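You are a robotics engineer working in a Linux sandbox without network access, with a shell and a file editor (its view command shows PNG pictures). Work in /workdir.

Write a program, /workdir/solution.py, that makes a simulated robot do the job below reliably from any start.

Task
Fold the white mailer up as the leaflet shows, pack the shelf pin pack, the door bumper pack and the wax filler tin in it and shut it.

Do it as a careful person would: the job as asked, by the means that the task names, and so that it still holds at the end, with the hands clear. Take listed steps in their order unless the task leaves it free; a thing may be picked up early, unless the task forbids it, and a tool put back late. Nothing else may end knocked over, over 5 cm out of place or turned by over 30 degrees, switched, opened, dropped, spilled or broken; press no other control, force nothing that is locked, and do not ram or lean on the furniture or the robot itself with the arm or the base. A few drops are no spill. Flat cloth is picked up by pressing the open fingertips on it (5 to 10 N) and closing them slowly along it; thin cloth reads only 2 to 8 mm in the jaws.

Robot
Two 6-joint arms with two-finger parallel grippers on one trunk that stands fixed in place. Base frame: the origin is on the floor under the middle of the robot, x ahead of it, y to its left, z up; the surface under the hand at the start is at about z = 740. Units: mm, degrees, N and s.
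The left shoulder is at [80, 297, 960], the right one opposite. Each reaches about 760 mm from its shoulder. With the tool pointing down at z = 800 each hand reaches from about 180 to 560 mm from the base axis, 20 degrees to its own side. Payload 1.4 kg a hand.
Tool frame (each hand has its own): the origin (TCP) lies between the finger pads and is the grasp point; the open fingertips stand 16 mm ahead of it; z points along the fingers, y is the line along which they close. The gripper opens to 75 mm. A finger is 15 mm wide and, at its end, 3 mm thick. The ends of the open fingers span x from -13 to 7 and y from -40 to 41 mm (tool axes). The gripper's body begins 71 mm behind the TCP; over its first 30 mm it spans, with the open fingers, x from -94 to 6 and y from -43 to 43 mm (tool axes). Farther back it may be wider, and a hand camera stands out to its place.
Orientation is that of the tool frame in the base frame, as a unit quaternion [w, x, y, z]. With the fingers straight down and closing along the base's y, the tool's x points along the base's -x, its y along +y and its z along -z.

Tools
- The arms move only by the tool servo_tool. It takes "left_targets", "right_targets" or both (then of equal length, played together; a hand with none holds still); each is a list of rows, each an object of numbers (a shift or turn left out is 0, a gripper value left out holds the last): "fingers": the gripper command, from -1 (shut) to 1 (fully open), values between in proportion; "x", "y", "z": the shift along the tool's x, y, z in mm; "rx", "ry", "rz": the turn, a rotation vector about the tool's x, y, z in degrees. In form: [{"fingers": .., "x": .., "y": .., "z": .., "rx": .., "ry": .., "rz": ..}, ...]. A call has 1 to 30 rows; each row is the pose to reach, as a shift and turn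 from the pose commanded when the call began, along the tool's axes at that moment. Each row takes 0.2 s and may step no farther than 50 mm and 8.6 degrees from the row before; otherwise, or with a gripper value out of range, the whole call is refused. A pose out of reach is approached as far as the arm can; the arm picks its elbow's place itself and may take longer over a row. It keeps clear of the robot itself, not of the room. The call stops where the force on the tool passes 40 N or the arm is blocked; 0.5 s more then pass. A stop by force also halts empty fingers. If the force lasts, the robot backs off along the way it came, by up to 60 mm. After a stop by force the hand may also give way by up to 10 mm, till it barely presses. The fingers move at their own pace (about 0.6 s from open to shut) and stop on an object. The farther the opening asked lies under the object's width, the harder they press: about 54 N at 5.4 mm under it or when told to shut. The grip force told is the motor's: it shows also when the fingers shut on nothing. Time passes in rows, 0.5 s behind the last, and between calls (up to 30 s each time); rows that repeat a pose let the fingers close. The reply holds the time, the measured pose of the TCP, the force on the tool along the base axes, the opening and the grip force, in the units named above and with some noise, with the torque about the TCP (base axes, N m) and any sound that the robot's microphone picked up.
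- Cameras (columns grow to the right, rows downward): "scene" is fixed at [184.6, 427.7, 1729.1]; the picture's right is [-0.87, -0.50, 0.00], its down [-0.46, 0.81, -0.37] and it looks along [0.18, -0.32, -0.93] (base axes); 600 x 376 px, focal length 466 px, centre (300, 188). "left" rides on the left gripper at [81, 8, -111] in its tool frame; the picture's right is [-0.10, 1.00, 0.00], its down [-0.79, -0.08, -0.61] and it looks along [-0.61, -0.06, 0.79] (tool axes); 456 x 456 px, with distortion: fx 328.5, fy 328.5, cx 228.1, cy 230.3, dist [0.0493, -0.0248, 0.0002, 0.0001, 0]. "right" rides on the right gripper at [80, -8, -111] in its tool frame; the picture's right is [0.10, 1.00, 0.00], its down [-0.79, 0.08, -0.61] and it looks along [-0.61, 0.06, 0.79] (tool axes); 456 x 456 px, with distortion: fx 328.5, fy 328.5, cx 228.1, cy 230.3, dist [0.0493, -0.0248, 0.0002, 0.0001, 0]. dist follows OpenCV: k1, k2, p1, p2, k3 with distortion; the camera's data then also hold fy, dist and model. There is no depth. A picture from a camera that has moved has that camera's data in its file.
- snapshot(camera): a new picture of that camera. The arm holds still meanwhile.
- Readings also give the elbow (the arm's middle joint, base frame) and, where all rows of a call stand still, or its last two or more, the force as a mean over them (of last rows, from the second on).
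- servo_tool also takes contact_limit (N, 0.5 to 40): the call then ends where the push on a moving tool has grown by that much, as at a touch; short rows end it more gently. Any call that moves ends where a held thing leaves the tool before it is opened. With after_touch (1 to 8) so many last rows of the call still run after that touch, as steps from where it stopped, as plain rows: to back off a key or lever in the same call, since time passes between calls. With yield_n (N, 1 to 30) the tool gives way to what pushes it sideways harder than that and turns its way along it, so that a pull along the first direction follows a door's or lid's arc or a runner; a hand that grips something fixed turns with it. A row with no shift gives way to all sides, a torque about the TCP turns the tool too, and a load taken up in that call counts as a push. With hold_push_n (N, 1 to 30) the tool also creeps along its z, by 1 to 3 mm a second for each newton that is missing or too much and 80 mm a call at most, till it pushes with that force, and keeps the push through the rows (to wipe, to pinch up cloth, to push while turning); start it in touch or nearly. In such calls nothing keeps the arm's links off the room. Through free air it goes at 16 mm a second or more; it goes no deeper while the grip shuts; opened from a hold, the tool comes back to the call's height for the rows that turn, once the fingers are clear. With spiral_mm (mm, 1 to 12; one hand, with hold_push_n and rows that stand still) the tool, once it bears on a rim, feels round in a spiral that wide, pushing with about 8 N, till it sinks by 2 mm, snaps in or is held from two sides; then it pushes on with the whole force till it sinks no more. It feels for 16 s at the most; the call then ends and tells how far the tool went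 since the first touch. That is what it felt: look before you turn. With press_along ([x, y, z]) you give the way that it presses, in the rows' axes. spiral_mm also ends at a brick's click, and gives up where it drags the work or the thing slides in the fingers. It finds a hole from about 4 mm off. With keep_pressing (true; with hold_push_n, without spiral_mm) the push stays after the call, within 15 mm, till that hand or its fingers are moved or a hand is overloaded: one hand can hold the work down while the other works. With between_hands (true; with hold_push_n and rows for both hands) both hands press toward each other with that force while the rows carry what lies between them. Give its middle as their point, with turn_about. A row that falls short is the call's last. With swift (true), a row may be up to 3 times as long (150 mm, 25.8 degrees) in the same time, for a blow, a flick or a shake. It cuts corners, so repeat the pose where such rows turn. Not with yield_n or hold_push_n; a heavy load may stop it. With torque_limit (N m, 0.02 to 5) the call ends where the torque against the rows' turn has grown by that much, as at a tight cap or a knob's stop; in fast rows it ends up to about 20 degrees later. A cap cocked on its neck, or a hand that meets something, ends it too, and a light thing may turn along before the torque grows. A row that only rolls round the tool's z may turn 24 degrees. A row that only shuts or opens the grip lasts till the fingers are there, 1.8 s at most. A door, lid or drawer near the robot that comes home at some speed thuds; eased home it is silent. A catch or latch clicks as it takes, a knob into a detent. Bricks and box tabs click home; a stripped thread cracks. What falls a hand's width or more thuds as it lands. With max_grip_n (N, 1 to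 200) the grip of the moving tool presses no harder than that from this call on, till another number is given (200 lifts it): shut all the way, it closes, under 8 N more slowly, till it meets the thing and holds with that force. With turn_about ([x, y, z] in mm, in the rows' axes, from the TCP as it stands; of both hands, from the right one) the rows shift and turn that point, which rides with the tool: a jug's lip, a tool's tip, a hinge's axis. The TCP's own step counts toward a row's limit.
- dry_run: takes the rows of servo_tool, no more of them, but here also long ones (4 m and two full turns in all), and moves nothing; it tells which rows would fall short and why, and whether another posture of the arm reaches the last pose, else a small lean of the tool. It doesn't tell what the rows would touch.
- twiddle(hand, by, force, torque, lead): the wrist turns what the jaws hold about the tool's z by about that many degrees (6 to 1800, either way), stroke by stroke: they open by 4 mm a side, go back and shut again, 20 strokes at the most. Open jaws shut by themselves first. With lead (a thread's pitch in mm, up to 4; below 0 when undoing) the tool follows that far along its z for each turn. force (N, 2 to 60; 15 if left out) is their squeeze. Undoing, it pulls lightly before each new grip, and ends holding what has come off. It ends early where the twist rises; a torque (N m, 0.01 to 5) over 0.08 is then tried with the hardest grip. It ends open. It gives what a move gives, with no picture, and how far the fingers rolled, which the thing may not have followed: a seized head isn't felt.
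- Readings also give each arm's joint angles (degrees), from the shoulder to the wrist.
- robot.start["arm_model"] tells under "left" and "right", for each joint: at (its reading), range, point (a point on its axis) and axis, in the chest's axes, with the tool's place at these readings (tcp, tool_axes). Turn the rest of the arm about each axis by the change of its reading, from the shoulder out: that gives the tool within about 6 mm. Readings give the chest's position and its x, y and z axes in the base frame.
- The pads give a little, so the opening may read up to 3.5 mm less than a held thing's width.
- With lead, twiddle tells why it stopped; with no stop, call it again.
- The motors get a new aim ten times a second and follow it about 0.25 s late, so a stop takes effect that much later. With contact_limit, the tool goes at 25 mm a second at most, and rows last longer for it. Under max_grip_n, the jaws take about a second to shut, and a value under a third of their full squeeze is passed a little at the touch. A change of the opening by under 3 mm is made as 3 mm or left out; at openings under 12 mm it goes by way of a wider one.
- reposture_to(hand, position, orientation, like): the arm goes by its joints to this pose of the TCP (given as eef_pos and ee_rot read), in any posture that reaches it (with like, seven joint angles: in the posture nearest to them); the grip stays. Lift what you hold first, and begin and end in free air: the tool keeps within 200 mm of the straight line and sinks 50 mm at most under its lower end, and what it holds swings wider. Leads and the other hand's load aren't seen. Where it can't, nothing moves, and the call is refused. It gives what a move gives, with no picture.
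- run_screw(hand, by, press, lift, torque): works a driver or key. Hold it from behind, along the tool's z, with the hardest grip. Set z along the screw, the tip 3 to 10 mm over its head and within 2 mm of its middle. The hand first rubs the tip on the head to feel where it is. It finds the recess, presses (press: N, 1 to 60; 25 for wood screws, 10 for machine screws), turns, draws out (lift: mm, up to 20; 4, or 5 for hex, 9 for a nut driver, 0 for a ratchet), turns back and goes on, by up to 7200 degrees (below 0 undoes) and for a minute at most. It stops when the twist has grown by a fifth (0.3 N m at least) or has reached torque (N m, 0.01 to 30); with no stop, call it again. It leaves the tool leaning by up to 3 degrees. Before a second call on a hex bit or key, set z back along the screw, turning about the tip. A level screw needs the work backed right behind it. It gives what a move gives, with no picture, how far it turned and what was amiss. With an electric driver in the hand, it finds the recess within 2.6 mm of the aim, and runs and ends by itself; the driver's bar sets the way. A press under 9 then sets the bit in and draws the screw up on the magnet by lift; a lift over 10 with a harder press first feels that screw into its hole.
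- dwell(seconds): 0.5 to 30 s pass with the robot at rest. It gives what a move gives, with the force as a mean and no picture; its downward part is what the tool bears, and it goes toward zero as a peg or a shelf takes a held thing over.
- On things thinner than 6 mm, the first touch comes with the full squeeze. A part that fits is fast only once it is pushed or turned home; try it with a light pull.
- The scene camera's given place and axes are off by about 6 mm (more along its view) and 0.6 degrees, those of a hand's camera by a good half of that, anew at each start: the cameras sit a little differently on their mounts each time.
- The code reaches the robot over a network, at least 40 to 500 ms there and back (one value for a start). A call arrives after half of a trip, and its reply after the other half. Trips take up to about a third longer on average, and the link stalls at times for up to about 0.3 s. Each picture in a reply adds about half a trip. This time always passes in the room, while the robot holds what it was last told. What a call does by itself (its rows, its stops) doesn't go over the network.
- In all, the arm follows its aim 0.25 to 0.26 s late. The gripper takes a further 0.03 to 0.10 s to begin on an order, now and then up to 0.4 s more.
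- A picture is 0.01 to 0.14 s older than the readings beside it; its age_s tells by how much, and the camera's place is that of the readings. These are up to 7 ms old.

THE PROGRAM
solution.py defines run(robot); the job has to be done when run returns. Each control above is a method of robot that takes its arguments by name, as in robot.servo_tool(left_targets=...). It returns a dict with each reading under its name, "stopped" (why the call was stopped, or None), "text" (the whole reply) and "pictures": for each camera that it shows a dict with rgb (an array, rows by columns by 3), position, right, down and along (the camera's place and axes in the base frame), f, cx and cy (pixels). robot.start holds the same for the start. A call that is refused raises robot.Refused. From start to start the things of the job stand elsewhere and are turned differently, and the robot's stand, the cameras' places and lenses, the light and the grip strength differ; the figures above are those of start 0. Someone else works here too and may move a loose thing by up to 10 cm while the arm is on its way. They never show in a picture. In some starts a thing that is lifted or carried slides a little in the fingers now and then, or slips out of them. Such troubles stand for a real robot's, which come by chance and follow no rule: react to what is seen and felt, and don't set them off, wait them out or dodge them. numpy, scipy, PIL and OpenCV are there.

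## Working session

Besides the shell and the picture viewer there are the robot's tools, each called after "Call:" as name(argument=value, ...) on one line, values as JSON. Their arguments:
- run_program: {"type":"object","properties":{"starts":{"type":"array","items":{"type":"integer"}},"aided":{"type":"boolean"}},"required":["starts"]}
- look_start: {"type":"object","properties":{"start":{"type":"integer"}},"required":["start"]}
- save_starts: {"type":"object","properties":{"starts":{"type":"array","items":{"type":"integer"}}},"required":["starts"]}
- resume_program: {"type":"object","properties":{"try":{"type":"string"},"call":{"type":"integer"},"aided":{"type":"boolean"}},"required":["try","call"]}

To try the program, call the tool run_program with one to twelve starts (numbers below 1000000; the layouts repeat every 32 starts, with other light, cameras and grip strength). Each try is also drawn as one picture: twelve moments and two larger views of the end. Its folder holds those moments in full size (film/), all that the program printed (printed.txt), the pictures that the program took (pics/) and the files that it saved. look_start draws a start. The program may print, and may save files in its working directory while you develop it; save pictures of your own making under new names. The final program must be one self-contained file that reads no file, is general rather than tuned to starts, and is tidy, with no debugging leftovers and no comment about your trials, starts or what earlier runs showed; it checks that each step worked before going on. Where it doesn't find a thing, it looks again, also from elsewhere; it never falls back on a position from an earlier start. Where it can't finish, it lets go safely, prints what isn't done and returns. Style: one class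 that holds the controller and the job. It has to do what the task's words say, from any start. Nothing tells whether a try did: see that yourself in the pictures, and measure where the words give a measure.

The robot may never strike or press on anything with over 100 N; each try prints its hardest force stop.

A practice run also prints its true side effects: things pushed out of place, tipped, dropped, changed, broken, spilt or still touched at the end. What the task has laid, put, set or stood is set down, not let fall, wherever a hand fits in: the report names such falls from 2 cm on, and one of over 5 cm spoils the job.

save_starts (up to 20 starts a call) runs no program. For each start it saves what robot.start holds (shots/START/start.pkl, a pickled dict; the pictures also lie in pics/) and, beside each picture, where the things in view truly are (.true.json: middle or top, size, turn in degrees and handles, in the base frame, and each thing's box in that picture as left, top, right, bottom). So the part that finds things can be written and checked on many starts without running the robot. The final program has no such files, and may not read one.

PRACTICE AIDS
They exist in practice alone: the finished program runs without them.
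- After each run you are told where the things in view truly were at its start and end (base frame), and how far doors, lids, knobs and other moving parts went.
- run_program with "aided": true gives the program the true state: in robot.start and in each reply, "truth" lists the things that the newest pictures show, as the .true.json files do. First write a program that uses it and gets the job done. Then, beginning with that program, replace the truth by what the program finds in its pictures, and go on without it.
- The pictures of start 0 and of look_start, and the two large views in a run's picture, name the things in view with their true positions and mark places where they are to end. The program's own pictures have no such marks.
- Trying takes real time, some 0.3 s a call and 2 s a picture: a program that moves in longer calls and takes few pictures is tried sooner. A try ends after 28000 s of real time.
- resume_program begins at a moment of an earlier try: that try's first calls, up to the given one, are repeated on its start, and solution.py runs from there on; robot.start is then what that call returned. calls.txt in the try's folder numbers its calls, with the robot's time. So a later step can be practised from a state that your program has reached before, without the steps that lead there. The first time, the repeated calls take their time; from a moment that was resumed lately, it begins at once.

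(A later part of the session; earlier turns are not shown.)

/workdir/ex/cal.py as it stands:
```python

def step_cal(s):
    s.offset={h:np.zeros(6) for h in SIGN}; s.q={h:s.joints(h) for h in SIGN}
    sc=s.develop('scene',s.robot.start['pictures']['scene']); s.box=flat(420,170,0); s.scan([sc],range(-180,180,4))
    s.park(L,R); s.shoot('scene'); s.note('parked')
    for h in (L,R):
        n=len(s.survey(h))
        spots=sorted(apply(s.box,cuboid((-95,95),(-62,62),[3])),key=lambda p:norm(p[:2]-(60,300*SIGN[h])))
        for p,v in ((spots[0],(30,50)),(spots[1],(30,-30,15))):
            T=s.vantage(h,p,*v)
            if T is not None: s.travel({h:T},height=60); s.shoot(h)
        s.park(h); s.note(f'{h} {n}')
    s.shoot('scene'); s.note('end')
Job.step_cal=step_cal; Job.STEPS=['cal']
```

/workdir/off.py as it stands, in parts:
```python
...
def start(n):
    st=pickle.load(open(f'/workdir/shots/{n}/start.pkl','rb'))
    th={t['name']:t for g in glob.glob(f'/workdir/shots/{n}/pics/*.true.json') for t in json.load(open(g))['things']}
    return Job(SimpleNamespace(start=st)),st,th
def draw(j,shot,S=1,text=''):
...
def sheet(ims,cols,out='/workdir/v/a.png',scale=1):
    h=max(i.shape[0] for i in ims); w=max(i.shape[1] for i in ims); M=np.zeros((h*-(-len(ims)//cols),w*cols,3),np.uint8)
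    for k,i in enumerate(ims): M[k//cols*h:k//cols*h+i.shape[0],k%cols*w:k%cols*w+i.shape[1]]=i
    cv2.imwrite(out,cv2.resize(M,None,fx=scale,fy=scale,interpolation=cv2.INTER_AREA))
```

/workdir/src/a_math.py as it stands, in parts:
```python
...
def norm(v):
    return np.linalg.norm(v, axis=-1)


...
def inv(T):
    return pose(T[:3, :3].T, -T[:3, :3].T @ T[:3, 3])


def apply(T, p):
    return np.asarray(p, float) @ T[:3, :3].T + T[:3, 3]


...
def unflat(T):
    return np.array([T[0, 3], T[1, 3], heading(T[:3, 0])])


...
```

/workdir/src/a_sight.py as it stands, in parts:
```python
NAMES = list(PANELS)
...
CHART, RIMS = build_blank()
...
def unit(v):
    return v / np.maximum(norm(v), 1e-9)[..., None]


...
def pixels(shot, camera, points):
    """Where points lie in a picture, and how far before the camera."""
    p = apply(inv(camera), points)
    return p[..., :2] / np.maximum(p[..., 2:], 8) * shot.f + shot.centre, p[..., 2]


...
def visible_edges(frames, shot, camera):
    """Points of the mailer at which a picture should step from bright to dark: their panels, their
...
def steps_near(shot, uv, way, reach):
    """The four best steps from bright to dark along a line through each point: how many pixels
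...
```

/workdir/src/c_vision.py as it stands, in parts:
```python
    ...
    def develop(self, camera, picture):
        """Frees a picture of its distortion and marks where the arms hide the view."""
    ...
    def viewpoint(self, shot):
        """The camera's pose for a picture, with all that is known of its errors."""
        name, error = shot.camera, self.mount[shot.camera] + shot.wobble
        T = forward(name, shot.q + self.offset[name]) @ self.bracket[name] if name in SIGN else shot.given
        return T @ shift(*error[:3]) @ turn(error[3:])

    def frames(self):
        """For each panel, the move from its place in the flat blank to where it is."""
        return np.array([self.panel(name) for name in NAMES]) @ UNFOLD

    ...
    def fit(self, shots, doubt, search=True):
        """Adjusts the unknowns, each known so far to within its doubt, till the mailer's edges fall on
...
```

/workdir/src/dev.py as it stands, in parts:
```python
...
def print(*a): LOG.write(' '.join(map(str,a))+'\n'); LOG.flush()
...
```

Call:
run_program(starts=[18,0,5,7,8,20,29,30], aided=true)

```text
start 18: the program ran to its end; ended at 84 s after 46 calls; force stops 0; side effects: none; picture: runs/050_start18/film.png
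truly, at the start (base frame, mm): white mailer middle [444.0, 116.0, 741.0], turned -90.0 degrees; shelf pin pack middle [561.0, -162.0, 749.0], turned 156.0 degrees; white mailer inside top [448.0, 116.0, 743.0], turned -90.0 degrees; door bumper pack middle [611.0, -77.0, 748.0], turned -87.0 degrees; wax filler tin middle [370.0, -177.0, 749.0], turned -148.0 degrees; white mailer front wall middle [351.0, 116.0, 741.0], turned to 0.0 degrees (shut 90.0, open 0.0); white mailer left front ear middle [352.0, 234.0, 741.0], turned to -0.0 degrees (shut 90.0, open 0.0); white mailer right front ear middle [351.0, -1.0, 741.0], turned to -0.0 degrees (shut 90.0, open 0.0); white mailer right inner wall middle [443.0, -81.0, 741.0], turned to 0.0 degrees (shut 90.0, open 0.0); white mailer right wall top middle [443.0, -46.0, 741.0], turned to 0.0 degrees (shut 90.0, open 0.0); white mailer right outer wall middle [444.0, -10.0, 741.0], turned to 0.0 degrees (shut 90.0, open 0.0); white mailer left outer wall middle [445.0, 242.0, 741.0], turned to 0.0 degrees (shut 90.0, open 0.0); white mailer left wall top middle [445.0, 278.0, 741.0], turned to 0.0 degrees (shut 90.0, open 0.0); black liner middle [500.0, -235.0, 747.0], turned 0.0 degrees; white mailer left inner wall middle [446.0, 313.0, 741.0], turned to 0.0 degrees (shut 90.0, open 0.0); white mailer back wall middle [539.0, 115.0, 741.0], turned to -0.0 degrees (shut 90.0, open 0.0)
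truly, at the end (base frame, mm): white mailer middle [444.0, 116.0, 741.0], turned -90.0 degrees; shelf pin pack middle [561.0, -162.0, 749.0], turned 156.0 degrees; white mailer inside top [448.0, 116.0, 743.0], turned -90.0 degrees; door bumper pack middle [611.0, -77.0, 748.0], turned -87.0 degrees; wax filler tin middle [370.0, -177.0, 749.0], turned -148.0 degrees; spin cap middle [370.0, -445.0, 755.0], turned 0.0 degrees; blue square tile middle [385.0, -350.0, 745.0], turned -90.0 degrees; spin cap middle [370.0, -511.0, 755.0], turned 0.0 degrees; white mailer left front ear middle [352.0, 234.0, 741.0], turned to -0.0 degrees (shut 90.0, open 0.0); yellow square tile middle [463.0, -350.0, 745.0], turned -90.0 degrees; white mailer left inner wall middle [446.0, 313.0, 741.0], turned to 0.0 degrees (shut 90.0, open 0.0); white mailer left wall top middle [445.0, 278.0, 741.0], turned to 0.0 degrees (shut 90.0, open 0.0); white mailer left outer wall middle [445.0, 242.0, 741.0], turned to 0.0 degrees (shut 90.0, open 0.0); black liner middle [500.0, -280.0, 747.0], turned 0.0 degrees; yellow square tile middle [541.0, -350.0, 745.0], turned -90.0 degrees; black liner middle [500.0, -235.0, 747.0], turned 0.0 degrees
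truly, parts that move: white mailer front wall turns from 90 (shut) to 0 (open) degrees: 0 at the start, 0 to 0 on the way, 0 at the end; white mailer left front ear turns from 90 (shut) to 0 (open) degrees: -0 at the start, -0 to -0 on the way, -0 at the end; white mailer right front ear turns from 90 (shut) to 0 (open) degrees: -0 at the start, -0 to -0 on the way, -0 at the end; white mailer right inner wall turns from 90 (shut) to 0 (open) degrees: 0 at the start, 0 to 0 on the way, 0 at the end; white mailer right wall top turns from 90 (shut) to 0 (open) degrees: 0 at the start, 0 to 0 on the way, 0 at the end; white mailer right outer wall turns from 90 (shut) to 0 (open) degrees: 0 at the start, 0 to 0 on the way, 0 at the end; white mailer left outer wall turns from 90 (shut) to 0 (open) degrees: 0 at the start, 0 to 0 on the way, 0 at the end; white mailer left wall top turns from 90 (shut) to 0 (open) degrees: 0 at the start, 0 to 0 on the way, 0 at the end

start 0: the program ran to its end; ended at 70 s after 46 calls; force stops 0; side effects: none; picture: runs/050_start0/film.png
truly, at the start (base frame, mm): white mailer middle [386.0, 249.0, 741.0], turned -96.0 degrees; shelf pin pack middle [338.0, -136.0, 749.0], turned 88.0 degrees; white mailer inside top [390.0, 249.0, 743.0], turned -96.0 degrees; door bumper pack middle [306.0, 1.0, 748.0], turned -98.0 degrees; wax filler tin middle [428.0, -44.0, 749.0], turned 5.0 degrees; white mailer front wall middle [293.0, 259.0, 741.0], turned to 0.0 degrees (shut 90.0, open 0.0); white mailer right front ear middle [281.0, 142.0, 741.0], turned to -0.0 degrees (shut 90.0, open 0.0); white mailer left front ear middle [306.0, 376.0, 741.0], turned to -0.0 degrees (shut 90.0, open 0.0); white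 mailer right inner wall middle [365.0, 53.0, 741.0], turned to 0.0 degrees (shut 90.0, open 0.0); white mailer right outer wall middle [373.0, 124.0, 741.0], turned to 0.0 degrees (shut 90.0, open 0.0); white mailer right wall top middle [369.0, 88.0, 741.0], turned to 0.0 degrees (shut 90.0, open 0.0); white mailer left outer wall middle [399.0, 375.0, 741.0], turned to 0.0 degrees (shut 90.0, open 0.0); black liner middle [400.0, -185.0, 747.0], turned 0.0 degrees; white mailer back wall middle [479.0, 240.0, 741.0], turned to -0.0 degrees (shut 90.0, open 0.0); white mailer left wall top middle [402.0, 410.0, 741.0], turned to 0.0 degrees (shut 90.0, open 0.0); white mailer right back ear middle [466.0, 123.0, 741.0], turned to 0.0 degrees (shut 90.0, open 0.0)
truly, at the end (base frame, mm): white mailer middle [386.0, 249.0, 741.0], turned -96.0 degrees; shelf pin pack middle [338.0, -136.0, 749.0], turned 88.0 degrees; white mailer inside top [390.0, 249.0, 743.0], turned -96.0 degrees; door bumper pack middle [306.0, 1.0, 748.0], turned -98.0 degrees; wax filler tin middle [428.0, -44.0, 749.0], turned 5.0 degrees; spin cap middle [270.0, -395.0, 755.0], turned 0.0 degrees; spin cap middle [270.0, -461.0, 755.0], turned 0.0 degrees; blue square tile middle [285.0, -300.0, 745.0], turned -90.0 degrees; yellow square tile middle [363.0, -300.0, 745.0], turned -90.0 degrees; white mailer left inner wall middle [406.0, 446.0, 741.0], turned to 0.0 degrees (shut 90.0, open 0.0); white mailer front wall middle [293.0, 259.0, 741.0], turned to 0.0 degrees (shut 90.0, open 0.0); yellow square tile middle [441.0, -300.0, 745.0], turned -90.0 degrees; setting board middle [455.0, -495.0, 766.0], turned -90.0 degrees; black liner middle [400.0, -230.0, 747.0], turned 0.0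 degrees; white mailer left back ear middle [490.0, 357.0, 741.0], turned to 0.0 degrees (shut 90.0, open 0.0); black liner middle [400.0, -185.0, 747.0], turned 0.0 degrees
truly, parts that move: white mailer front wall turns from 90 (shut) to 0 (open) degrees: 0 at the start, 0 to 0 on the way, 0 at the end; white mailer right front ear turns from 90 (shut) to 0 (open) degrees: -0 at the start, -0 to -0 on the way, -0 at the end; white mailer left front ear turns from 90 (shut) to 0 (open) degrees: -0 at the start, -0 to -0 on the way, -0 at the end; white mailer right inner wall turns from 90 (shut) to 0 (open) degrees: 0 at the start, 0 to 0 on the way, 0 at the end; white mailer right outer wall turns from 90 (shut) to 0 (open) degrees: 0 at the start, 0 to 0 on the way, 0 at the end; white mailer right wall top turns from 90 (shut) to 0 (open) degrees: 0 at the start, 0 to 0 on the way, 0 at the end; white mailer left outer wall turns from 90 (shut) to 0 (open) degrees: 0 at the start, 0 to 0 on the way, 0 at the end; white mailer back wall turns from 90 (shut) to 0 (open) degrees: -0 at the start, -0 to -0 on the way, -0 at the end

start 5: the program ran to its end; ended at 13 s after 10 calls; force stops 0; side effects: none; picture: runs/050_start5/film.png
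truly, at the start (base frame, mm): white mailer middle [416.0, 228.0, 741.0], turned -142.0 degrees; shelf pin pack middle [336.0, -6.0, 749.0], turned -27.0 degrees; white mailer inside top [419.0, 225.0, 743.0], turned -142.0 degrees; door bumper pack middle [561.0, -108.0, 748.0], turned -174.0 degrees; wax filler tin middle [290.0, -115.0, 749.0], turned 19.0 degrees; spin cap middle [270.0, -461.0, 755.0], turned 0.0 degrees; setting board middle [455.0, -495.0, 766.0], turned -90.0 degrees; spin cap middle [270.0, -395.0, 755.0], turned 0.0 degrees; yellow square tile middle [363.0, -300.0, 745.0], turned -90.0 degrees; yellow square tile middle [441.0, -300.0, 745.0], turned -90.0 degrees; blue square tile middle [285.0, -300.0, 745.0], turned -90.0 degrees; white mailer right front ear middle [267.0, 230.0, 741.0], turned to -0.0 degrees (shut 90.0, open 0.0); white mailer right outer wall middle [316.0, 151.0, 741.0], turned to 0.0 degrees (shut 90.0, open 0.0); white mailer right wall top middle [288.0, 129.0, 741.0], turned to 0.0 degrees (shut 90.0, open 0.0); white mailer right inner wall middle [260.0, 108.0, 741.0], turned to 0.0 degrees (shut 90.0, open 0.0); blue square tile middle [519.0, -300.0, 745.0], turned -90.0 degrees
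truly, at the end (base frame, mm): white mailer middle [416.0, 228.0, 741.0], turned -142.0 degrees; shelf pin pack middle [336.0, -6.0, 749.0], turned -27.0 degrees; white mailer inside top [419.0, 225.0, 743.0], turned -142.0 degrees; door bumper pack middle [561.0, -108.0, 748.0], turned -174.0 degrees; wax filler tin middle [290.0, -115.0, 749.0], turned 19.0 degrees; white mailer right front ear middle [267.0, 230.0, 741.0], turned to -0.0 degrees (shut 90.0, open 0.0); white mailer right outer wall middle [316.0, 151.0, 741.0], turned to 0.0 degrees (shut 90.0, open 0.0); white mailer right wall top middle [288.0, 129.0, 741.0], turned to 0.0 degrees (shut 90.0, open 0.0); white mailer right inner wall middle [260.0, 108.0, 741.0], turned to 0.0 degrees (shut 90.0, open 0.0); white mailer front wall middle [359.0, 302.0, 741.0], turned to 0.0 degrees (shut 90.0, open 0.0); spin cap middle [270.0, -395.0, 755.0], turned 0.0 degrees; spin cap middle [270.0, -461.0, 755.0], turned 0.0 degrees; white mailer right back ear middle [380.0, 83.0, 741.0], turned to 0.0 degrees (shut 90.0, open 0.0); blue square tile middle [285.0, -300.0, 745.0], turned -90.0 degrees; yellow square tile middle [363.0, -300.0, 745.0], turned -90.0 degrees; white mailer back wall middle [474.0, 153.0, 741.0], turned to -0.0 degrees (shut 90.0, open 0.0)
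truly, parts that move: white mailer right front ear turns from 90 (shut) to 0 (open) degrees: -0 at the start, -0 to -0 on the way, -0 at the end; white mailer right outer wall turns from 90 (shut) to 0 (open) degrees: 0 at the start, 0 to 0 on the way, 0 at the end; white mailer right wall top turns from 90 (shut) to 0 (open) degrees: 0 at the start, 0 to 0 on the way, 0 at the end; white mailer right inner wall turns from 90 (shut) to 0 (open) degrees: 0 at the start, 0 to 0 on the way, 0 at the end; white mailer front wall turns from 90 (shut) to 0 (open) degrees: 0 at the start, 0 to 0 on the way, 0 at the end; white mailer left front ear turns from 90 (shut) to 0 (open) degrees: -0 at the start, -0 to -0 on the way, -0 at the end; white mailer right back ear turns from 90 (shut) to 0 (open) degrees: 0 at the start, 0 to 0 on the way, 0 at the end; white mailer back wall turns from 90 (shut) to 0 (open) degrees: -0 at the start, -0 to -0 on the way, -0 at the end

start 7: the program ran to its end; ended at 61 s after 46 calls; force stops 0; side effects: none; picture: runs/050_start7/film.png
truly, at the start (base frame, mm): white mailer middle [521.0, 139.0, 741.0], turned 40.0 degrees; shelf pin pack middle [424.0, -130.0, 749.0], turned 85.0 degrees; white mailer inside top [518.0, 142.0, 743.0], turned 40.0 degrees; door bumper pack middle [589.0, -86.0, 748.0], turned -136.0 degrees; wax filler tin middle [267.0, -66.0, 749.0], turned 30.0 degrees; black liner middle [450.0, -185.0, 747.0], turned 0.0 degrees; black liner middle [450.0, -230.0, 747.0], turned 0.0 degrees; blue square tile middle [335.0, -300.0, 745.0], turned -90.0 degrees; yellow square tile middle [413.0, -300.0, 745.0], turned -90.0 degrees; white mailer left back ear middle [371.0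, 135.0, 741.0], turned to 0.0 degrees (shut 90.0, open 0.0); white mailer left lid wing middle [319.0, 215.0, 741.0], turned to 0.0 degrees (shut 90.0, open 0.0); yellow square tile middle [491.0, -300.0, 745.0], turned -90.0 degrees; white mailer left inner wall middle [369.0, 13.0, 741.0], turned to 0.0 degrees (shut 90.0, open 0.0); white mailer left wall top middle [396.0, 36.0, 741.0], turned to 0.0 degrees (shut 90.0, open 0.0); white mailer left outer wall middle [423.0, 58.0, 741.0], turned to 0.0 degrees (shut 90.0, open 0.0); white mailer left front ear middle [489.0, -8.0, 741.0], turned to -0.0 degrees (shut 90.0, open 0.0)
truly, at the end (base frame, mm): white mailer middle [521.0, 139.0, 741.0], turned 40.0 degrees; shelf pin pack middle [424.0, -130.0, 749.0], turned 85.0 degrees; white mailer inside top [518.0, 142.0, 743.0], turned 40.0 degrees; door bumper pack middle [589.0, -86.0, 748.0], turned -136.0 degrees; wax filler tin middle [267.0, -66.0, 749.0], turned 30.0 degrees; spin cap middle [320.0, -395.0, 755.0], turned 0.0 degrees; spin cap middle [320.0, -461.0, 755.0], turned 0.0 degrees; white mailer tuck flap middle [345.0, 351.0, 741.0], turned to -0.0 degrees (shut 90.0, open 0.0); blue square tile middle [335.0, -300.0, 745.0], turned -90.0 degrees; yellow square tile middle [413.0, -300.0, 745.0], turned -90.0 degrees; white mailer lid middle [402.0, 282.0, 741.0], turned to -0.0 degrees (shut 90.0, open 0.0); white mailer left lid wing middle [319.0, 215.0, 741.0], turned to 0.0 degrees (shut 90.0, open 0.0); white mailer right lid wing middle [483.0, 351.0, 741.0], turned to 0.0 degrees (shut 90.0, open 0.0); yellow square tile middle [491.0, -300.0, 745.0], turned -90.0 degrees; black liner middle [450.0, -230.0, 747.0], turned 0.0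 degrees; setting board middle [505.0, -495.0, 766.0], turned -90.0 degrees
truly, parts that move: white mailer left back ear turns from 90 (shut) to 0 (open) degrees: 0 at the start, 0 to 0 on the way, 0 at the end; white mailer left lid wing turns from 90 (shut) to 0 (open) degrees: 0 at the start, 0 to 0 on the way, 0 at the end; white mailer left inner wall turns from 90 (shut) to 0 (open) degrees: 0 at the start, 0 to 0 on the way, 0 at the end; white mailer left wall top turns from 90 (shut) to 0 (open) degrees: 0 at the start, 0 to 0 on the way, 0 at the end; white mailer left outer wall turns from 90 (shut) to 0 (open) degrees: 0 at the start, 0 to 0 on the way, 0 at the end; white mailer left front ear turns from 90 (shut) to 0 (open) degrees: -0 at the start, -0 to -0 on the way, -0 at the end; white mailer tuck flap turns from 90 (shut) to 0 (open) degrees: -0 at the start, -0 to -0 on the way, -0 at the end; white mailer lid turns from 90 (shut) to 0 (open) degrees: -0 at the start, -0 to -0 on the way, -0 at the end

start 8: the program ran to its end; ended at 77 s after 46 calls; force stops 0; side effects: none; picture: runs/050_start8/film.png
truly, at the start (base frame, mm): white mailer middle [546.0, 96.0, 741.0], turned 24.0 degrees; shelf pin pack middle [578.0, -115.0, 749.0], turned 97.0 degrees; white mailer inside top [544.0, 100.0, 743.0], turned 24.0 degrees; door bumper pack middle [357.0, -129.0, 748.0], turned -51.0 degrees; wax filler tin middle [366.0, -211.0, 749.0], turned -95.0 degrees; white mailer left inner wall middle [365.0, 17.0, 741.0], turned to 0.0 degrees (shut 90.0, open 0.0); white mailer left back ear middle [401.0, 134.0, 741.0], turned to 0.0 degrees (shut 90.0, open 0.0); white mailer left wall top middle [398.0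, 31.0, 741.0], turned to 0.0 degrees (shut 90.0, open 0.0); white mailer left outer wall middle [431.0, 46.0, 741.0], turned to 0.0 degrees (shut 90.0, open 0.0); white mailer left lid wing middle [374.0, 225.0, 741.0], turned to 0.0 degrees (shut 90.0, open 0.0); white mailer left front ear middle [475.0, -36.0, 741.0], turned to -0.0 degrees (shut 90.0, open 0.0); black liner middle [500.0, -285.0, 747.0], turned 0.0 degrees; white mailer back wall middle [508.0, 182.0, 741.0], turned to -0.0 degrees (shut 90.0, open 0.0); black liner middle [500.0, -330.0, 747.0], turned 0.0 degrees; white mailer lid middle [471.0, 267.0, 741.0], turned to -0.0 degrees (shut 90.0, open 0.0); yellow square tile middle [463.0, -400.0, 745.0], turned -90.0 degrees
truly, at the end (base frame, mm): white mailer middle [546.0, 96.0, 741.0], turned 24.0 degrees; shelf pin pack middle [578.0, -115.0, 749.0], turned 97.0 degrees; white mailer inside top [544.0, 100.0, 743.0], turned 24.0 degrees; door bumper pack middle [357.0, -129.0, 748.0], turned -51.0 degrees; wax filler tin middle [366.0, -211.0, 749.0], turned -95.0 degrees; blue square tile middle [385.0, -400.0, 745.0], turned -90.0 degrees; spin cap middle [370.0, -495.0, 755.0], turned 0.0 degrees; white mailer tuck flap middle [436.0, 348.0, 741.0], turned to -0.0 degrees (shut 90.0, open 0.0); spin cap middle [370.0, -561.0, 755.0], turned 0.0 degrees; yellow square tile middle [463.0, -400.0, 745.0], turned -90.0 degrees; white mailer left lid wing middle [374.0, 225.0, 741.0], turned to 0.0 degrees (shut 90.0, open 0.0); black liner middle [500.0, -330.0, 747.0], turned 0.0 degrees; white mailer lid middle [471.0, 267.0, 741.0], turned to -0.0 degrees (shut 90.0, open 0.0); black liner middle [500.0, -285.0, 747.0], turned 0.0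 degrees; yellow square tile middle [541.0, -400.0, 745.0], turned -90.0 degrees; white mailer left back ear middle [401.0, 134.0, 741.0], turned to 0.0 degrees (shut 90.0, open 0.0)
truly, parts that move: white mailer left inner wall turns from 90 (shut) to 0 (open) degrees: 0 at the start, 0 to 0 on the way, 0 at the end; white mailer left back ear turns from 90 (shut) to 0 (open) degrees: 0 at the start, 0 to 0 on the way, 0 at the end; white mailer left wall top turns from 90 (shut) to 0 (open) degrees: 0 at the start, 0 to 0 on the way, 0 at the end; white mailer left outer wall turns from 90 (shut) to 0 (open) degrees: 0 at the start, 0 to 0 on the way, 0 at the end; white mailer left lid wing turns from 90 (shut) to 0 (open) degrees: 0 at the start, 0 to 0 on the way, 0 at the end; white mailer left front ear turns from 90 (shut) to 0 (open) degrees: -0 at the start, -0 to -0 on the way, -0 at the end; white mailer back wall turns from 90 (shut) to 0 (open) degrees: -0 at the start, -0 to -0 on the way, -0 at the end; white mailer lid turns from 90 (shut) to 0 (open) degrees: -0 at the start, -0 to -0 on the way, -0 at the end

start 20: the program ran to its end; ended at 61 s after 43 calls; force stops 0; side effects: none; picture: runs/050_start20/film.png
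truly, at the start (base frame, mm): white mailer middle [349.0, 124.0, 741.0], turned -113.0 degrees; shelf pin pack middle [578.0, -256.0, 749.0], turned -59.0 degrees; white mailer inside top [353.0, 123.0, 743.0], turned -113.0 degrees; door bumper pack middle [556.0, -160.0, 748.0], turned -69.0 degrees; wax filler tin middle [365.0, -166.0, 749.0], turned 169.0 degrees; black liner middle [400.0, -285.0, 747.0], turned 0.0 degrees; black liner middle [400.0, -330.0, 747.0], turned 0.0 degrees; white mailer right inner wall middle [272.0, -57.0, 741.0], turned to 0.0 degrees (shut 90.0, open 0.0); white mailer right back ear middle [388.0, -20.0, 741.0], turned to 0.0 degrees (shut 90.0, open 0.0); white mailer right wall top middle [285.0, -24.0, 741.0], turned to 0.0 degrees (shut 90.0, open 0.0); white mailer right front ear middle [218.0, 53.0, 741.0], turned to -0.0 degrees (shut 90.0, open 0.0); white mailer front wall middle [263.0, 161.0, 741.0], turned to 0.0 degrees (shut 90.0, open 0.0); white mailer right lid wing middle [479.0, -47.0, 741.0], turned to 0.0 degrees (shut 90.0, open 0.0); white mailer right outer wall middle [300.0, 9.0, 741.0], turned to 0.0 degrees (shut 90.0, open 0.0); yellow square tile middle [363.0, -400.0, 745.0], turned -90.0 degrees; blue square tile middle [285.0, -400.0, 745.0], turned -90.0 degrees
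truly, at the end (base frame, mm): white mailer middle [349.0, 124.0, 741.0], turned -113.0 degrees; shelf pin pack middle [578.0, -256.0, 749.0], turned -59.0 degrees; door bumper pack middle [556.0, -160.0, 748.0], turned -69.0 degrees; wax filler tin middle [365.0, -166.0, 749.0], turned 169.0 degrees; blue square tile middle [285.0, -400.0, 745.0], turned -90.0 degrees; spin cap middle [270.0, -495.0, 755.0], turned 0.0 degrees; yellow square tile middle [363.0, -400.0, 745.0], turned -90.0 degrees; black liner middle [400.0, -330.0, 747.0], turned 0.0 degrees; white mailer left front ear middle [311.0, 269.0, 741.0], turned to -0.0 degrees (shut 90.0, open 0.0); spin cap middle [270.0, -561.0, 755.0], turned 0.0 degrees; yellow square tile middle [441.0, -400.0, 745.0], turned -90.0 degrees; black liner middle [400.0, -285.0, 747.0], turned 0.0 degrees; white mailer left inner wall middle [427.0, 305.0, 741.0], turned to 0.0 degrees (shut 90.0, open 0.0); white mailer left wall top middle [413.0, 273.0, 741.0], turned to 0.0 degrees (shut 90.0, open 0.0); white mailer left outer wall middle [399.0, 240.0, 741.0], turned to 0.0 degrees (shut 90.0, open 0.0); white mailer front wall middle [263.0, 161.0, 741.0], turned to 0.0 degrees (shut 90.0, open 0.0)
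truly, parts that move: white mailer right inner wall turns from 90 (shut) to 0 (open) degrees: 0 at the start, 0 to 0 on the way, 0 at the end; white mailer right back ear turns from 90 (shut) to 0 (open) degrees: 0 at the start, 0 to 0 on the way, 0 at the end; white mailer right wall top turns from 90 (shut) to 0 (open) degrees: 0 at the start, 0 to 0 on the way, 0 at the end; white mailer right front ear turns from 90 (shut) to 0 (open) degrees: -0 at the start, -0 to -0 on the way, -0 at the end; white mailer front wall turns from 90 (shut) to 0 (open) degrees: 0 at the start, 0 to 0 on the way, 0 at the end; white mailer right lid wing turns from 90 (shut) to 0 (open) degrees: 0 at the start, 0 to 0 on the way, 0 at the end; white mailer right outer wall turns from 90 (shut) to 0 (open) degrees: 0 at the start, 0 to 0 on the way, 0 at the end; white mailer left front ear turns from 90 (shut) to 0 (open) degrees: -0 at the start, -0 to -0 on the way, -0 at the end

start 29: the program ran to its end; ended at 63 s after 46 calls; force stops 0; side effects: none; picture: runs/050_start29/film.png
truly, at the start (base frame, mm): white mailer middle [462.0, 302.0, 741.0], turned -123.0 degrees; shelf pin pack middle [681.0, -37.0, 749.0], turned -171.0 degrees; white mailer inside top [465.0, 300.0, 743.0], turned -123.0 degrees; door bumper pack middle [489.0, 47.0, 748.0], turned 53.0 degrees; white mailer right front ear middle [320.0, 253.0, 741.0], turned to -0.0 degrees (shut 90.0, open 0.0); white mailer right outer wall middle [393.0, 196.0, 741.0], turned to 0.0 degrees (shut 90.0, open 0.0); white mailer right wall top middle [374.0, 166.0, 741.0], turned to 0.0 degrees (shut 90.0, open 0.0); white mailer front wall middle [383.0, 353.0, 741.0], turned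 to 0.0 degrees (shut 90.0, open 0.0); spin cap middle [370.0, -411.0, 755.0], turned 0.0 degrees; white mailer right inner wall middle [355.0, 136.0, 741.0], turned to 0.0 degrees (shut 90.0, open 0.0); spin cap middle [370.0, -345.0, 755.0], turned 0.0 degrees; white mailer right back ear middle [476.0, 153.0, 741.0], turned to 0.0 degrees (shut 90.0, open 0.0); blue square tile middle [385.0, -250.0, 745.0], turned -90.0 degrees; white mailer back wall middle [541.0, 251.0, 741.0], turned to -0.0 degrees (shut 90.0, open 0.0); white mailer left front ear middle [448.0, 451.0, 741.0], turned to -0.0 degrees (shut 90.0, open 0.0); yellow square tile middle [463.0, -250.0, 745.0], turned -90.0 degrees
truly, at the end (base frame, mm): white mailer middle [462.0, 302.0, 741.0], turned -123.0 degrees; shelf pin pack middle [681.0, -37.0, 749.0], turned -171.0 degrees; white mailer inside top [465.0, 300.0, 743.0], turned -123.0 degrees; door bumper pack middle [489.0, 47.0, 748.0], turned 53.0 degrees; wax filler tin middle [456.0, -56.0, 749.0], turned 19.0 degrees; spin cap middle [370.0, -411.0, 755.0], turned 0.0 degrees; spin cap middle [370.0, -345.0, 755.0], turned 0.0 degrees; white mailer front wall middle [383.0, 353.0, 741.0], turned to 0.0 degrees (shut 90.0, open 0.0); white mailer right front ear middle [320.0, 253.0, 741.0], turned to -0.0 degrees (shut 90.0, open 0.0); blue square tile middle [385.0, -250.0, 745.0], turned -90.0 degrees; white mailer left front ear middle [448.0, 451.0, 741.0], turned to -0.0 degrees (shut 90.0, open 0.0); yellow square tile middle [463.0, -250.0, 745.0], turned -90.0 degrees; white mailer right outer wall middle [393.0, 196.0, 741.0], turned to 0.0 degrees (shut 90.0, open 0.0); white mailer right wall top middle [374.0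, 166.0, 741.0], turned to 0.0 degrees (shut 90.0, open 0.0); white mailer left outer wall middle [530.0, 408.0, 741.0], turned to 0.0 degrees (shut 90.0, open 0.0); teal oblong tile middle [395.0, -635.0, 745.0], turned 0.0 degrees
truly, parts that move: white mailer right front ear turns from 90 (shut) to 0 (open) degrees: -0 at the start, -0 to -0 on the way, -0 at the end; white mailer right outer wall turns from 90 (shut) to 0 (open) degrees: 0 at the start, 0 to 0 on the way, 0 at the end; white mailer right wall top turns from 90 (shut) to 0 (open) degrees: 0 at the start, 0 to 0 on the way, 0 at the end; white mailer front wall turns from 90 (shut) to 0 (open) degrees: 0 at the start, 0 to 0 on the way, 0 at the end; white mailer right inner wall turns from 90 (shut) to 0 (open) degrees: 0 at the start, 0 to 0 on the way, 0 at the end; white mailer right back ear turns from 90 (shut) to 0 (open) degrees: 0 at the start, 0 to 0 on the way, 0 at the end; white mailer back wall turns from 90 (shut) to 0 (open) degrees: -0 at the start, -0 to -0 on the way, -0 at the end; white mailer left front ear turns from 90 (shut) to 0 (open) degrees: -0 at the start, -0 to -0 on the way, -0 at the end

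start 30: the program ran to its end; ended at 11 s after 8 calls; force stops 0; side effects: none; picture: runs/050_start30/film.png
truly, at the start (base frame, mm): white mailer middle [321.0, 85.0, 741.0], turned -103.0 degrees; shelf pin pack middle [410.0, -210.0, 749.0], turned 120.0 degrees; white mailer inside top [325.0, 84.0, 743.0], turned -103.0 degrees; door bumper pack middle [581.0, -145.0, 748.0], turned 97.0 degrees; wax filler tin middle [260.0, -222.0, 749.0], turned 83.0 degrees; black liner middle [400.0, -285.0, 747.0], turned 0.0 degrees; white mailer right inner wall middle [277.0, -108.0, 741.0], turned to 0.0 degrees (shut 90.0, open 0.0); black liner middle [400.0, -330.0, 747.0], turned 0.0 degrees; white mailer right wall top middle [285.0, -73.0, 741.0], turned to 0.0 degrees (shut 90.0, open 0.0); white mailer right back ear middle [385.0, -51.0, 741.0], turned to 0.0 degrees (shut 90.0, open 0.0); white mailer right outer wall middle [293.0, -38.0, 741.0], turned to 0.0 degrees (shut 90.0, open 0.0); white mailer front wall middle [230.0, 105.0, 741.0], turned to 0.0 degrees (shut 90.0, open 0.0); yellow square tile middle [363.0, -400.0, 745.0], turned -90.0 degrees; blue square tile middle [285.0, -400.0, 745.0], turned -90.0 degrees; white mailer right lid wing middle [480.0, -61.0, 741.0], turned to 0.0 degrees (shut 90.0, open 0.0); white mailer right front ear middle [204.0, -9.0, 741.0], turned to -0.0 degrees (shut 90.0, open 0.0)
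truly, at the end (base frame, mm): white mailer middle [321.0, 85.0, 741.0], turned -103.0 degrees; shelf pin pack middle [410.0, -210.0, 749.0], turned 120.0 degrees; white mailer inside top [325.0, 84.0, 743.0], turned -103.0 degrees; door bumper pack middle [581.0, -145.0, 748.0], turned 97.0 degrees; wax filler tin middle [260.0, -222.0, 749.0], turned 83.0 degrees; white mailer left outer wall middle [349.0, 207.0, 741.0], turned to 0.0 degrees (shut 90.0, open 0.0); white mailer left wall top middle [357.0, 242.0, 741.0], turned to 0.0 degrees (shut 90.0, open 0.0); white mailer front wall middle [230.0, 105.0, 741.0], turned to 0.0 degrees (shut 90.0, open 0.0); white mailer left inner wall middle [365.0, 277.0, 741.0], turned to 0.0 degrees (shut 90.0, open 0.0); blue square tile middle [285.0, -400.0, 745.0], turned -90.0 degrees; spin cap middle [270.0, -495.0, 755.0], turned 0.0 degrees; yellow square tile middle [363.0, -400.0, 745.0], turned -90.0 degrees; white mailer left back ear middle [437.0, 178.0, 741.0], turned to 0.0 degrees (shut 90.0, open 0.0); black liner middle [400.0, -330.0, 747.0], turned 0.0 degrees; spin cap middle [270.0, -561.0, 755.0], turned 0.0 degrees; white mailer back wall middle [413.0, 64.0, 741.0], turned to -0.0 degrees (shut 90.0, open 0.0)
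truly, parts that move: white mailer right inner wall turns from 90 (shut) to 0 (open) degrees: 0 at the start, 0 to 0 on the way, 0 at the end; white mailer right wall top turns from 90 (shut) to 0 (open) degrees: 0 at the start, 0 to 0 on the way, 0 at the end; white mailer right back ear turns from 90 (shut) to 0 (open) degrees: 0 at the start, 0 to 0 on the way, 0 at the end; white mailer right outer wall turns from 90 (shut) to 0 (open) degrees: 0 at the start, 0 to 0 on the way, 0 at the end; white mailer front wall turns from 90 (shut) to 0 (open) degrees: 0 at the start, 0 to 0 on the way, 0 at the end; white mailer right lid wing turns from 90 (shut) to 0 (open) degrees: 0 at the start, 0 to 0 on the way, 0 at the end; white mailer right front ear turns from 90 (shut) to 0 (open) degrees: -0 at the start, -0 to -0 on the way, -0 at the end; white mailer left inner wall turns from 90 (shut) to 0 (open) degrees: 0 at the start, 0 to 0 on the way, 0 at the end
```

```bash
cd /workdir; ls runs | tail -8; ls runs/$(ls runs | tail -1); nproc
```

```text
050_start0
050_start18
050_start20
050_start29
050_start30
050_start5
050_start7
050_start8
calls.txt
film
film.png
log.txt
pics
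printed.txt
rec.pkl
solution.py
states.pkl
2
```

```bash
cd /workdir
tail -n 4 runs/050_start5/log.txt runs/050_start30/log.txt runs/050_start20/log.txt | cut -c1-400
cat >> off.py <<'E'
def records(d):
    f=open(f'/workdir/runs/{d}/rec.pkl','rb'); out=[]
    while True:
        try: out.append(pickle.load(f))
        except EOFError: return out
def reshot(j,r):
    j.reply=r['reply']; j.bracket=r['bracket']; s=j.develop(r['cam'],{**r['p'],'rgb':cv2.imdecode(r['p']['rgb'],1)}); s.r=r; s.id=r['id']; return s
E
cat > t16.py <<'E'
from off import *
ims=[]
for n in map(int,sys.argv[1:]):
    j,st,th=start(n); rec=records(f'050_start{n}'); shots=[reshot(j,r) for r in rec]
    j.box=rec[1]['box']; j.fit([shots[1]],{'box':(4,4,2),('wobble',0):(2,2,4,.1,.1,.1)})
    for s in shots[2:-1]:
        B=j.box; r=j.fit([s],{'box':(11,11,4),('wobble',0):(3,3,6,1.5,1.5,1.5)}); r=j.fit([s],{'box':(3,3,1),('wobble',0):(6,6,9,3,3,3)},False)
        ims.append(draw(j,s,1,f'{n} {s.camera} {r.met.sum()}/{len(r.met)} {unflat(j.box)-unflat(B)}')); j.box=B
sheet(ims,6,scale=.7)
E
python3 t16.py 29
```

```text
==> runs/050_start5/log.txt <==
[2] parked  B(416, 228, -142, 0)
  File stream:443 < play:410 < move_both:474 < travel:535 < survey:744 < step_cal:1499 < run:1488
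Trouble("left hand out of reach, approached as far as the arm can: row 9 (row 9: the arm would meet the robot's body; short by 18.0 mm and 5.0 degrees)")
[10] last 

==> runs/050_start30/log.txt <==
[2] parked  B(321, 85, -103, 0)
  File stream:443 < play:410 < move_both:474 < travel:535 < survey:744 < step_cal:1499 < run:1488
Trouble("left hand out of reach, approached as far as the arm can: row 6 (row 6: the arm would meet the robot's body; short by 13.0 mm and 3.0 degrees)")
[8] last 

==> runs/050_start20/log.txt <==
[41] right 7 
[42] end 
== end [42] t=60
[43] last 
```

View /workdir/v/a.png

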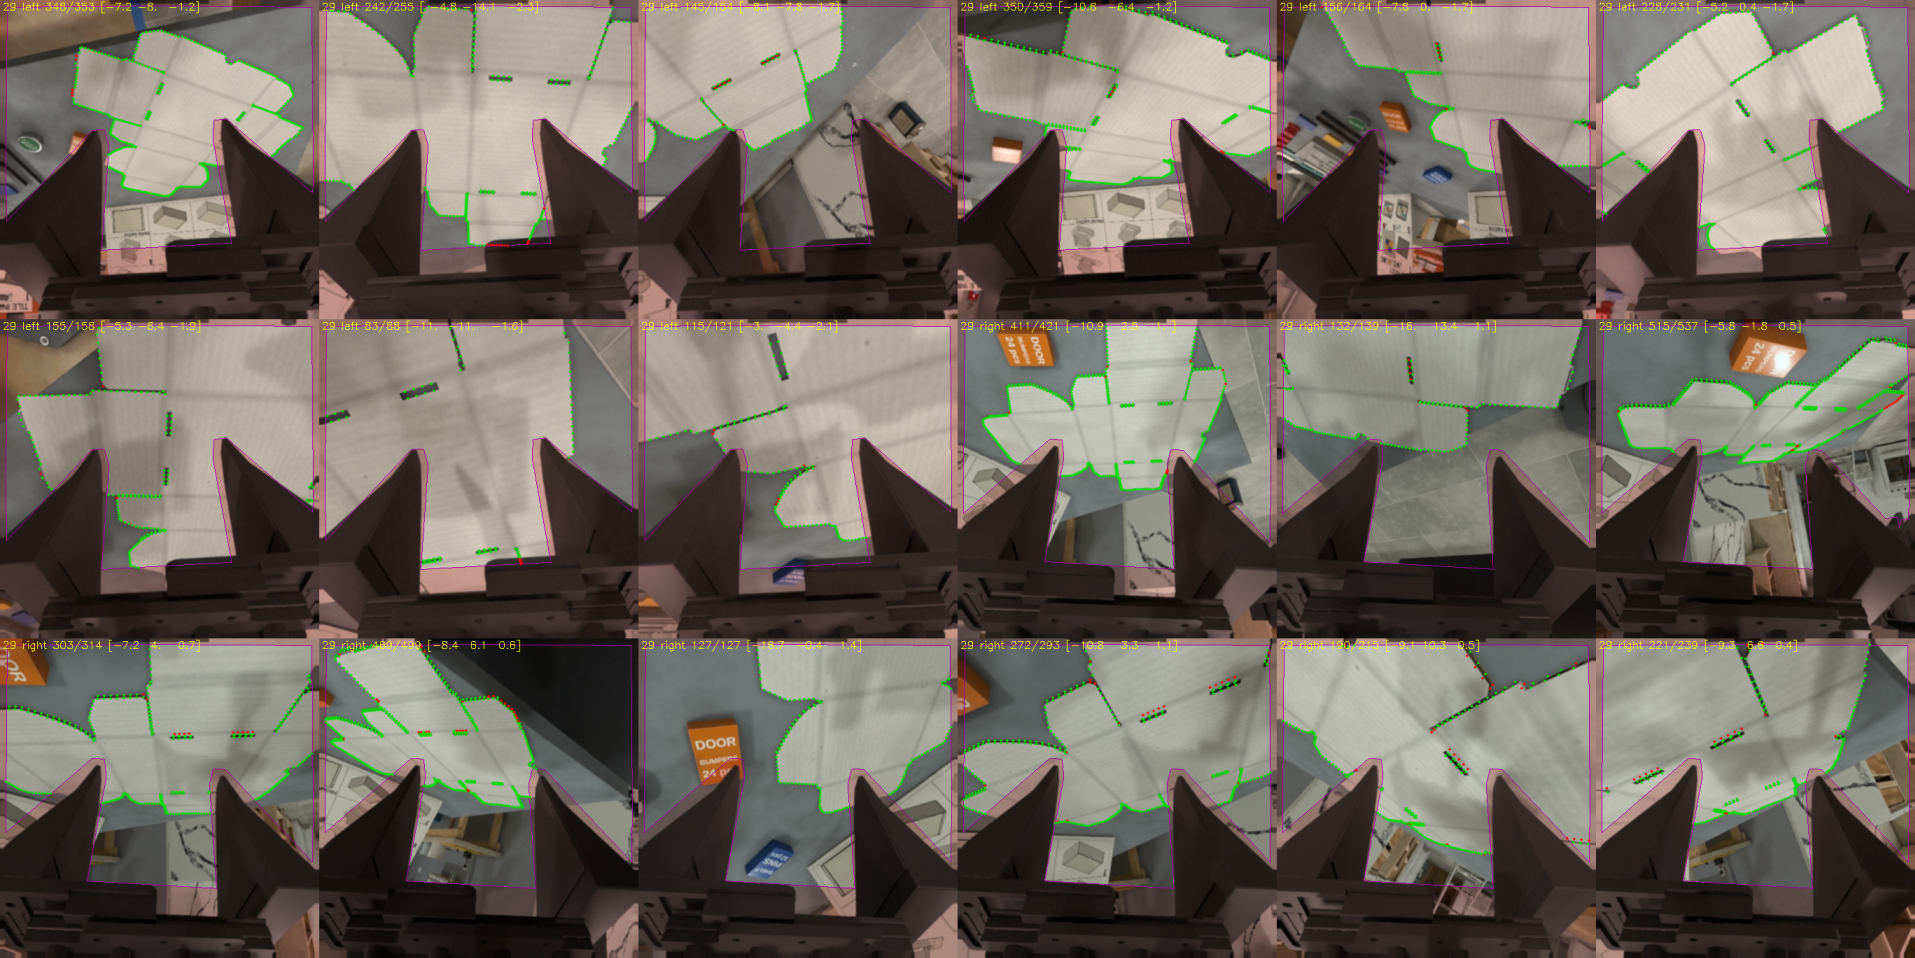

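```bash
cd /workdir && cat > t17.py <<'E'
from off import *
data={}
for n in (18,0,7,8,20,29):
    j,st,th=start(n); rec=records(f'050_start{n}'); shots=[reshot(j,r) for r in rec]
    j.box=rec[1]['box']; j.fit([shots[1]],{'box':(4,4,2),('wobble',0):(2,2,4,.1,.1,.1)})
    for s in shots[2:-1]:
        B=j.box; j.fit([s],{'box':(11,11,4),('wobble',0):(3,3,6,1.5,1.5,1.5)}); j.fit([s],{'box':(3,3,1),('wobble',0):(6,6,9,3,3,3)},False)
        C=j.viewpoint(s); o,P,g=visible_edges(j.frames(),s,C); off,cl,fr=steps_near(s,pixels(s,C,P)[0],unit(g@C[:3,:2]),7)
        p=apply(inv(j.box),P); gb=g@j.box[:3,:3]
        for pi,gi,oi,ci,f in zip(p,gb,off[:,0],cl[:,0],fr):
            if not f or ci<.5 or norm(gi)<1 or pi[2]<2.5 or not RIMS.cut[norm(RIMS.place[:,:2]-pi[:2]).argmin()]: continue
            k=norm(RIMS.place[:,:2]-pi[:2]).argmin(); out=RIMS.outward[k]; e=gi@out
            if e<.6*norm(gi): continue
            key=(NAMES[RIMS.owner[k]].replace('left ','').replace('right ',''),round(out[0]*np.sign(pi[0]),2)+0.,round(out[1],2)+0.,round(abs(pi[0])/20)*20,round(pi[1]/20)*20)
            data.setdefault(key,[]).append((abs(pi[0]),pi[1],oi/e))
        j.box=B
line={}
for k in sorted(data):
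    v=np.array(data[k])
    if len(v)>12: line.setdefault(k[:3],[]).append(f'({v[:,0].mean():.0f},{v[:,1].mean():.0f}) {np.median(v[:,2]):+.1f}')
for k,v in line.items(): print(*k,':',*v)
E
python3 t17.py
```

```text
back 0.0 1.0 : (86,126) +0.1
back ear 0.0 -1.0 : (100,64) -0.3 (120,64) -0.5 (138,64) -0.7
back ear 0.07 1.0 : (100,123) +0.1 (116,122) +0.1
back ear 0.48 0.88 : (126,119) -0.0 (143,110) +0.0 (136,114) +0.0
back ear 1.0 0.0 : (146,67) -1.6 (146,81) +0.1 (146,100) +0.1
floor -1.0 0.0 : (88,-38) +0.2 (88,-26) +0.2 (88,26) +0.3 (88,38) +0.3
floor 0.0 -1.0 : (91,-62) +0.6
floor 0.0 1.0 : (91,62) +0.2
floor 1.0 0.0 : (84,-38) +0.0 (84,-26) +0.0 (84,26) +0.0 (84,38) +0.0
front -0.92 -0.39 : (9,-122) -0.7
front -0.39 -0.92 : (4,-117) -0.8
front 0.0 -1.0 : (21,-126) -0.0 (40,-126) +0.0 (58,-126) +0.0 (79,-126) -0.0
front ear 0.0 1.0 : (100,-64) -0.3 (120,-64) -0.5 (138,-64) -0.6
front ear 0.07 -1.0 : (100,-123) -0.0 (116,-122) -0.0
front ear 0.48 -0.88 : (126,-119) -0.1 (136,-114) -0.1 (143,-110) -0.1
front ear 1.0 0.0 : (146,-100) +0.1 (146,-80) +0.1 (146,-67) -1.4
inner 0.05 -1.0 : (168,-59) -0.1 (180,-58) -0.1 (200,-57) -0.1 (218,-56) -0.0
inner 0.05 1.0 : (168,59) -0.2 (180,58) -0.1 (200,57) -0.1 (219,56) -0.1
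inner 1.0 0.0 : (226,-53) +0.1 (227,-43) +0.0 (227,-18) +0.0 (226,0) -0.0 (227,18) +0.0 (227,43) +0.0 (226,53) +0.0 (230,-36) -2.8 (230,-26) -2.6 (230,26) -2.9 (230,35) -2.9
lid 0.0 1.0 : (79,246) -0.7
lid 1.0 0.0 : (81,244) +1.0
outer 0.0 -1.0 : (101,-63) -0.2 (119,-63) -0.1 (139,-63) +0.0 (153,-63) +0.1
outer 0.0 1.0 : (101,63) -0.2 (119,63) -0.1 (139,63) -0.0 (153,63) +0.0
outer 1.0 0.0 : (158,-60) -0.2 (158,60) -0.1
top 0.0 -1.0 : (162,-59) -0.1
top 0.0 1.0 : (162,59) -0.3
tuck 0.0 1.0 : (5,303) +0.2 (20,303) +0.2 (40,303) +0.1
tuck 0.92 0.38 : (72,293) +0.6
tuck 1.0 0.02 : (77,249) -0.1 (77,262) +0.0 (76,278) +0.3
wing 0.31 -0.95 : (84,129) -0.0 (94,132) +0.5
wing 0.33 0.94 : (86,237) -0.3 (109,230) -0.4 (99,233) -0.3 (122,225) -0.5 (134,221) -0.7
wing 0.62 -0.78 : (105,138) -0.1
wing 0.75 -0.66 : (113,146) -0.1 (118,152) +0.1
wing 0.84 -0.54 : (126,162) +0.5 (134,176) +0.4
wing 1.0 0.0 : (137,186) -0.2 (137,200) -0.2 (137,214) -0.2
```

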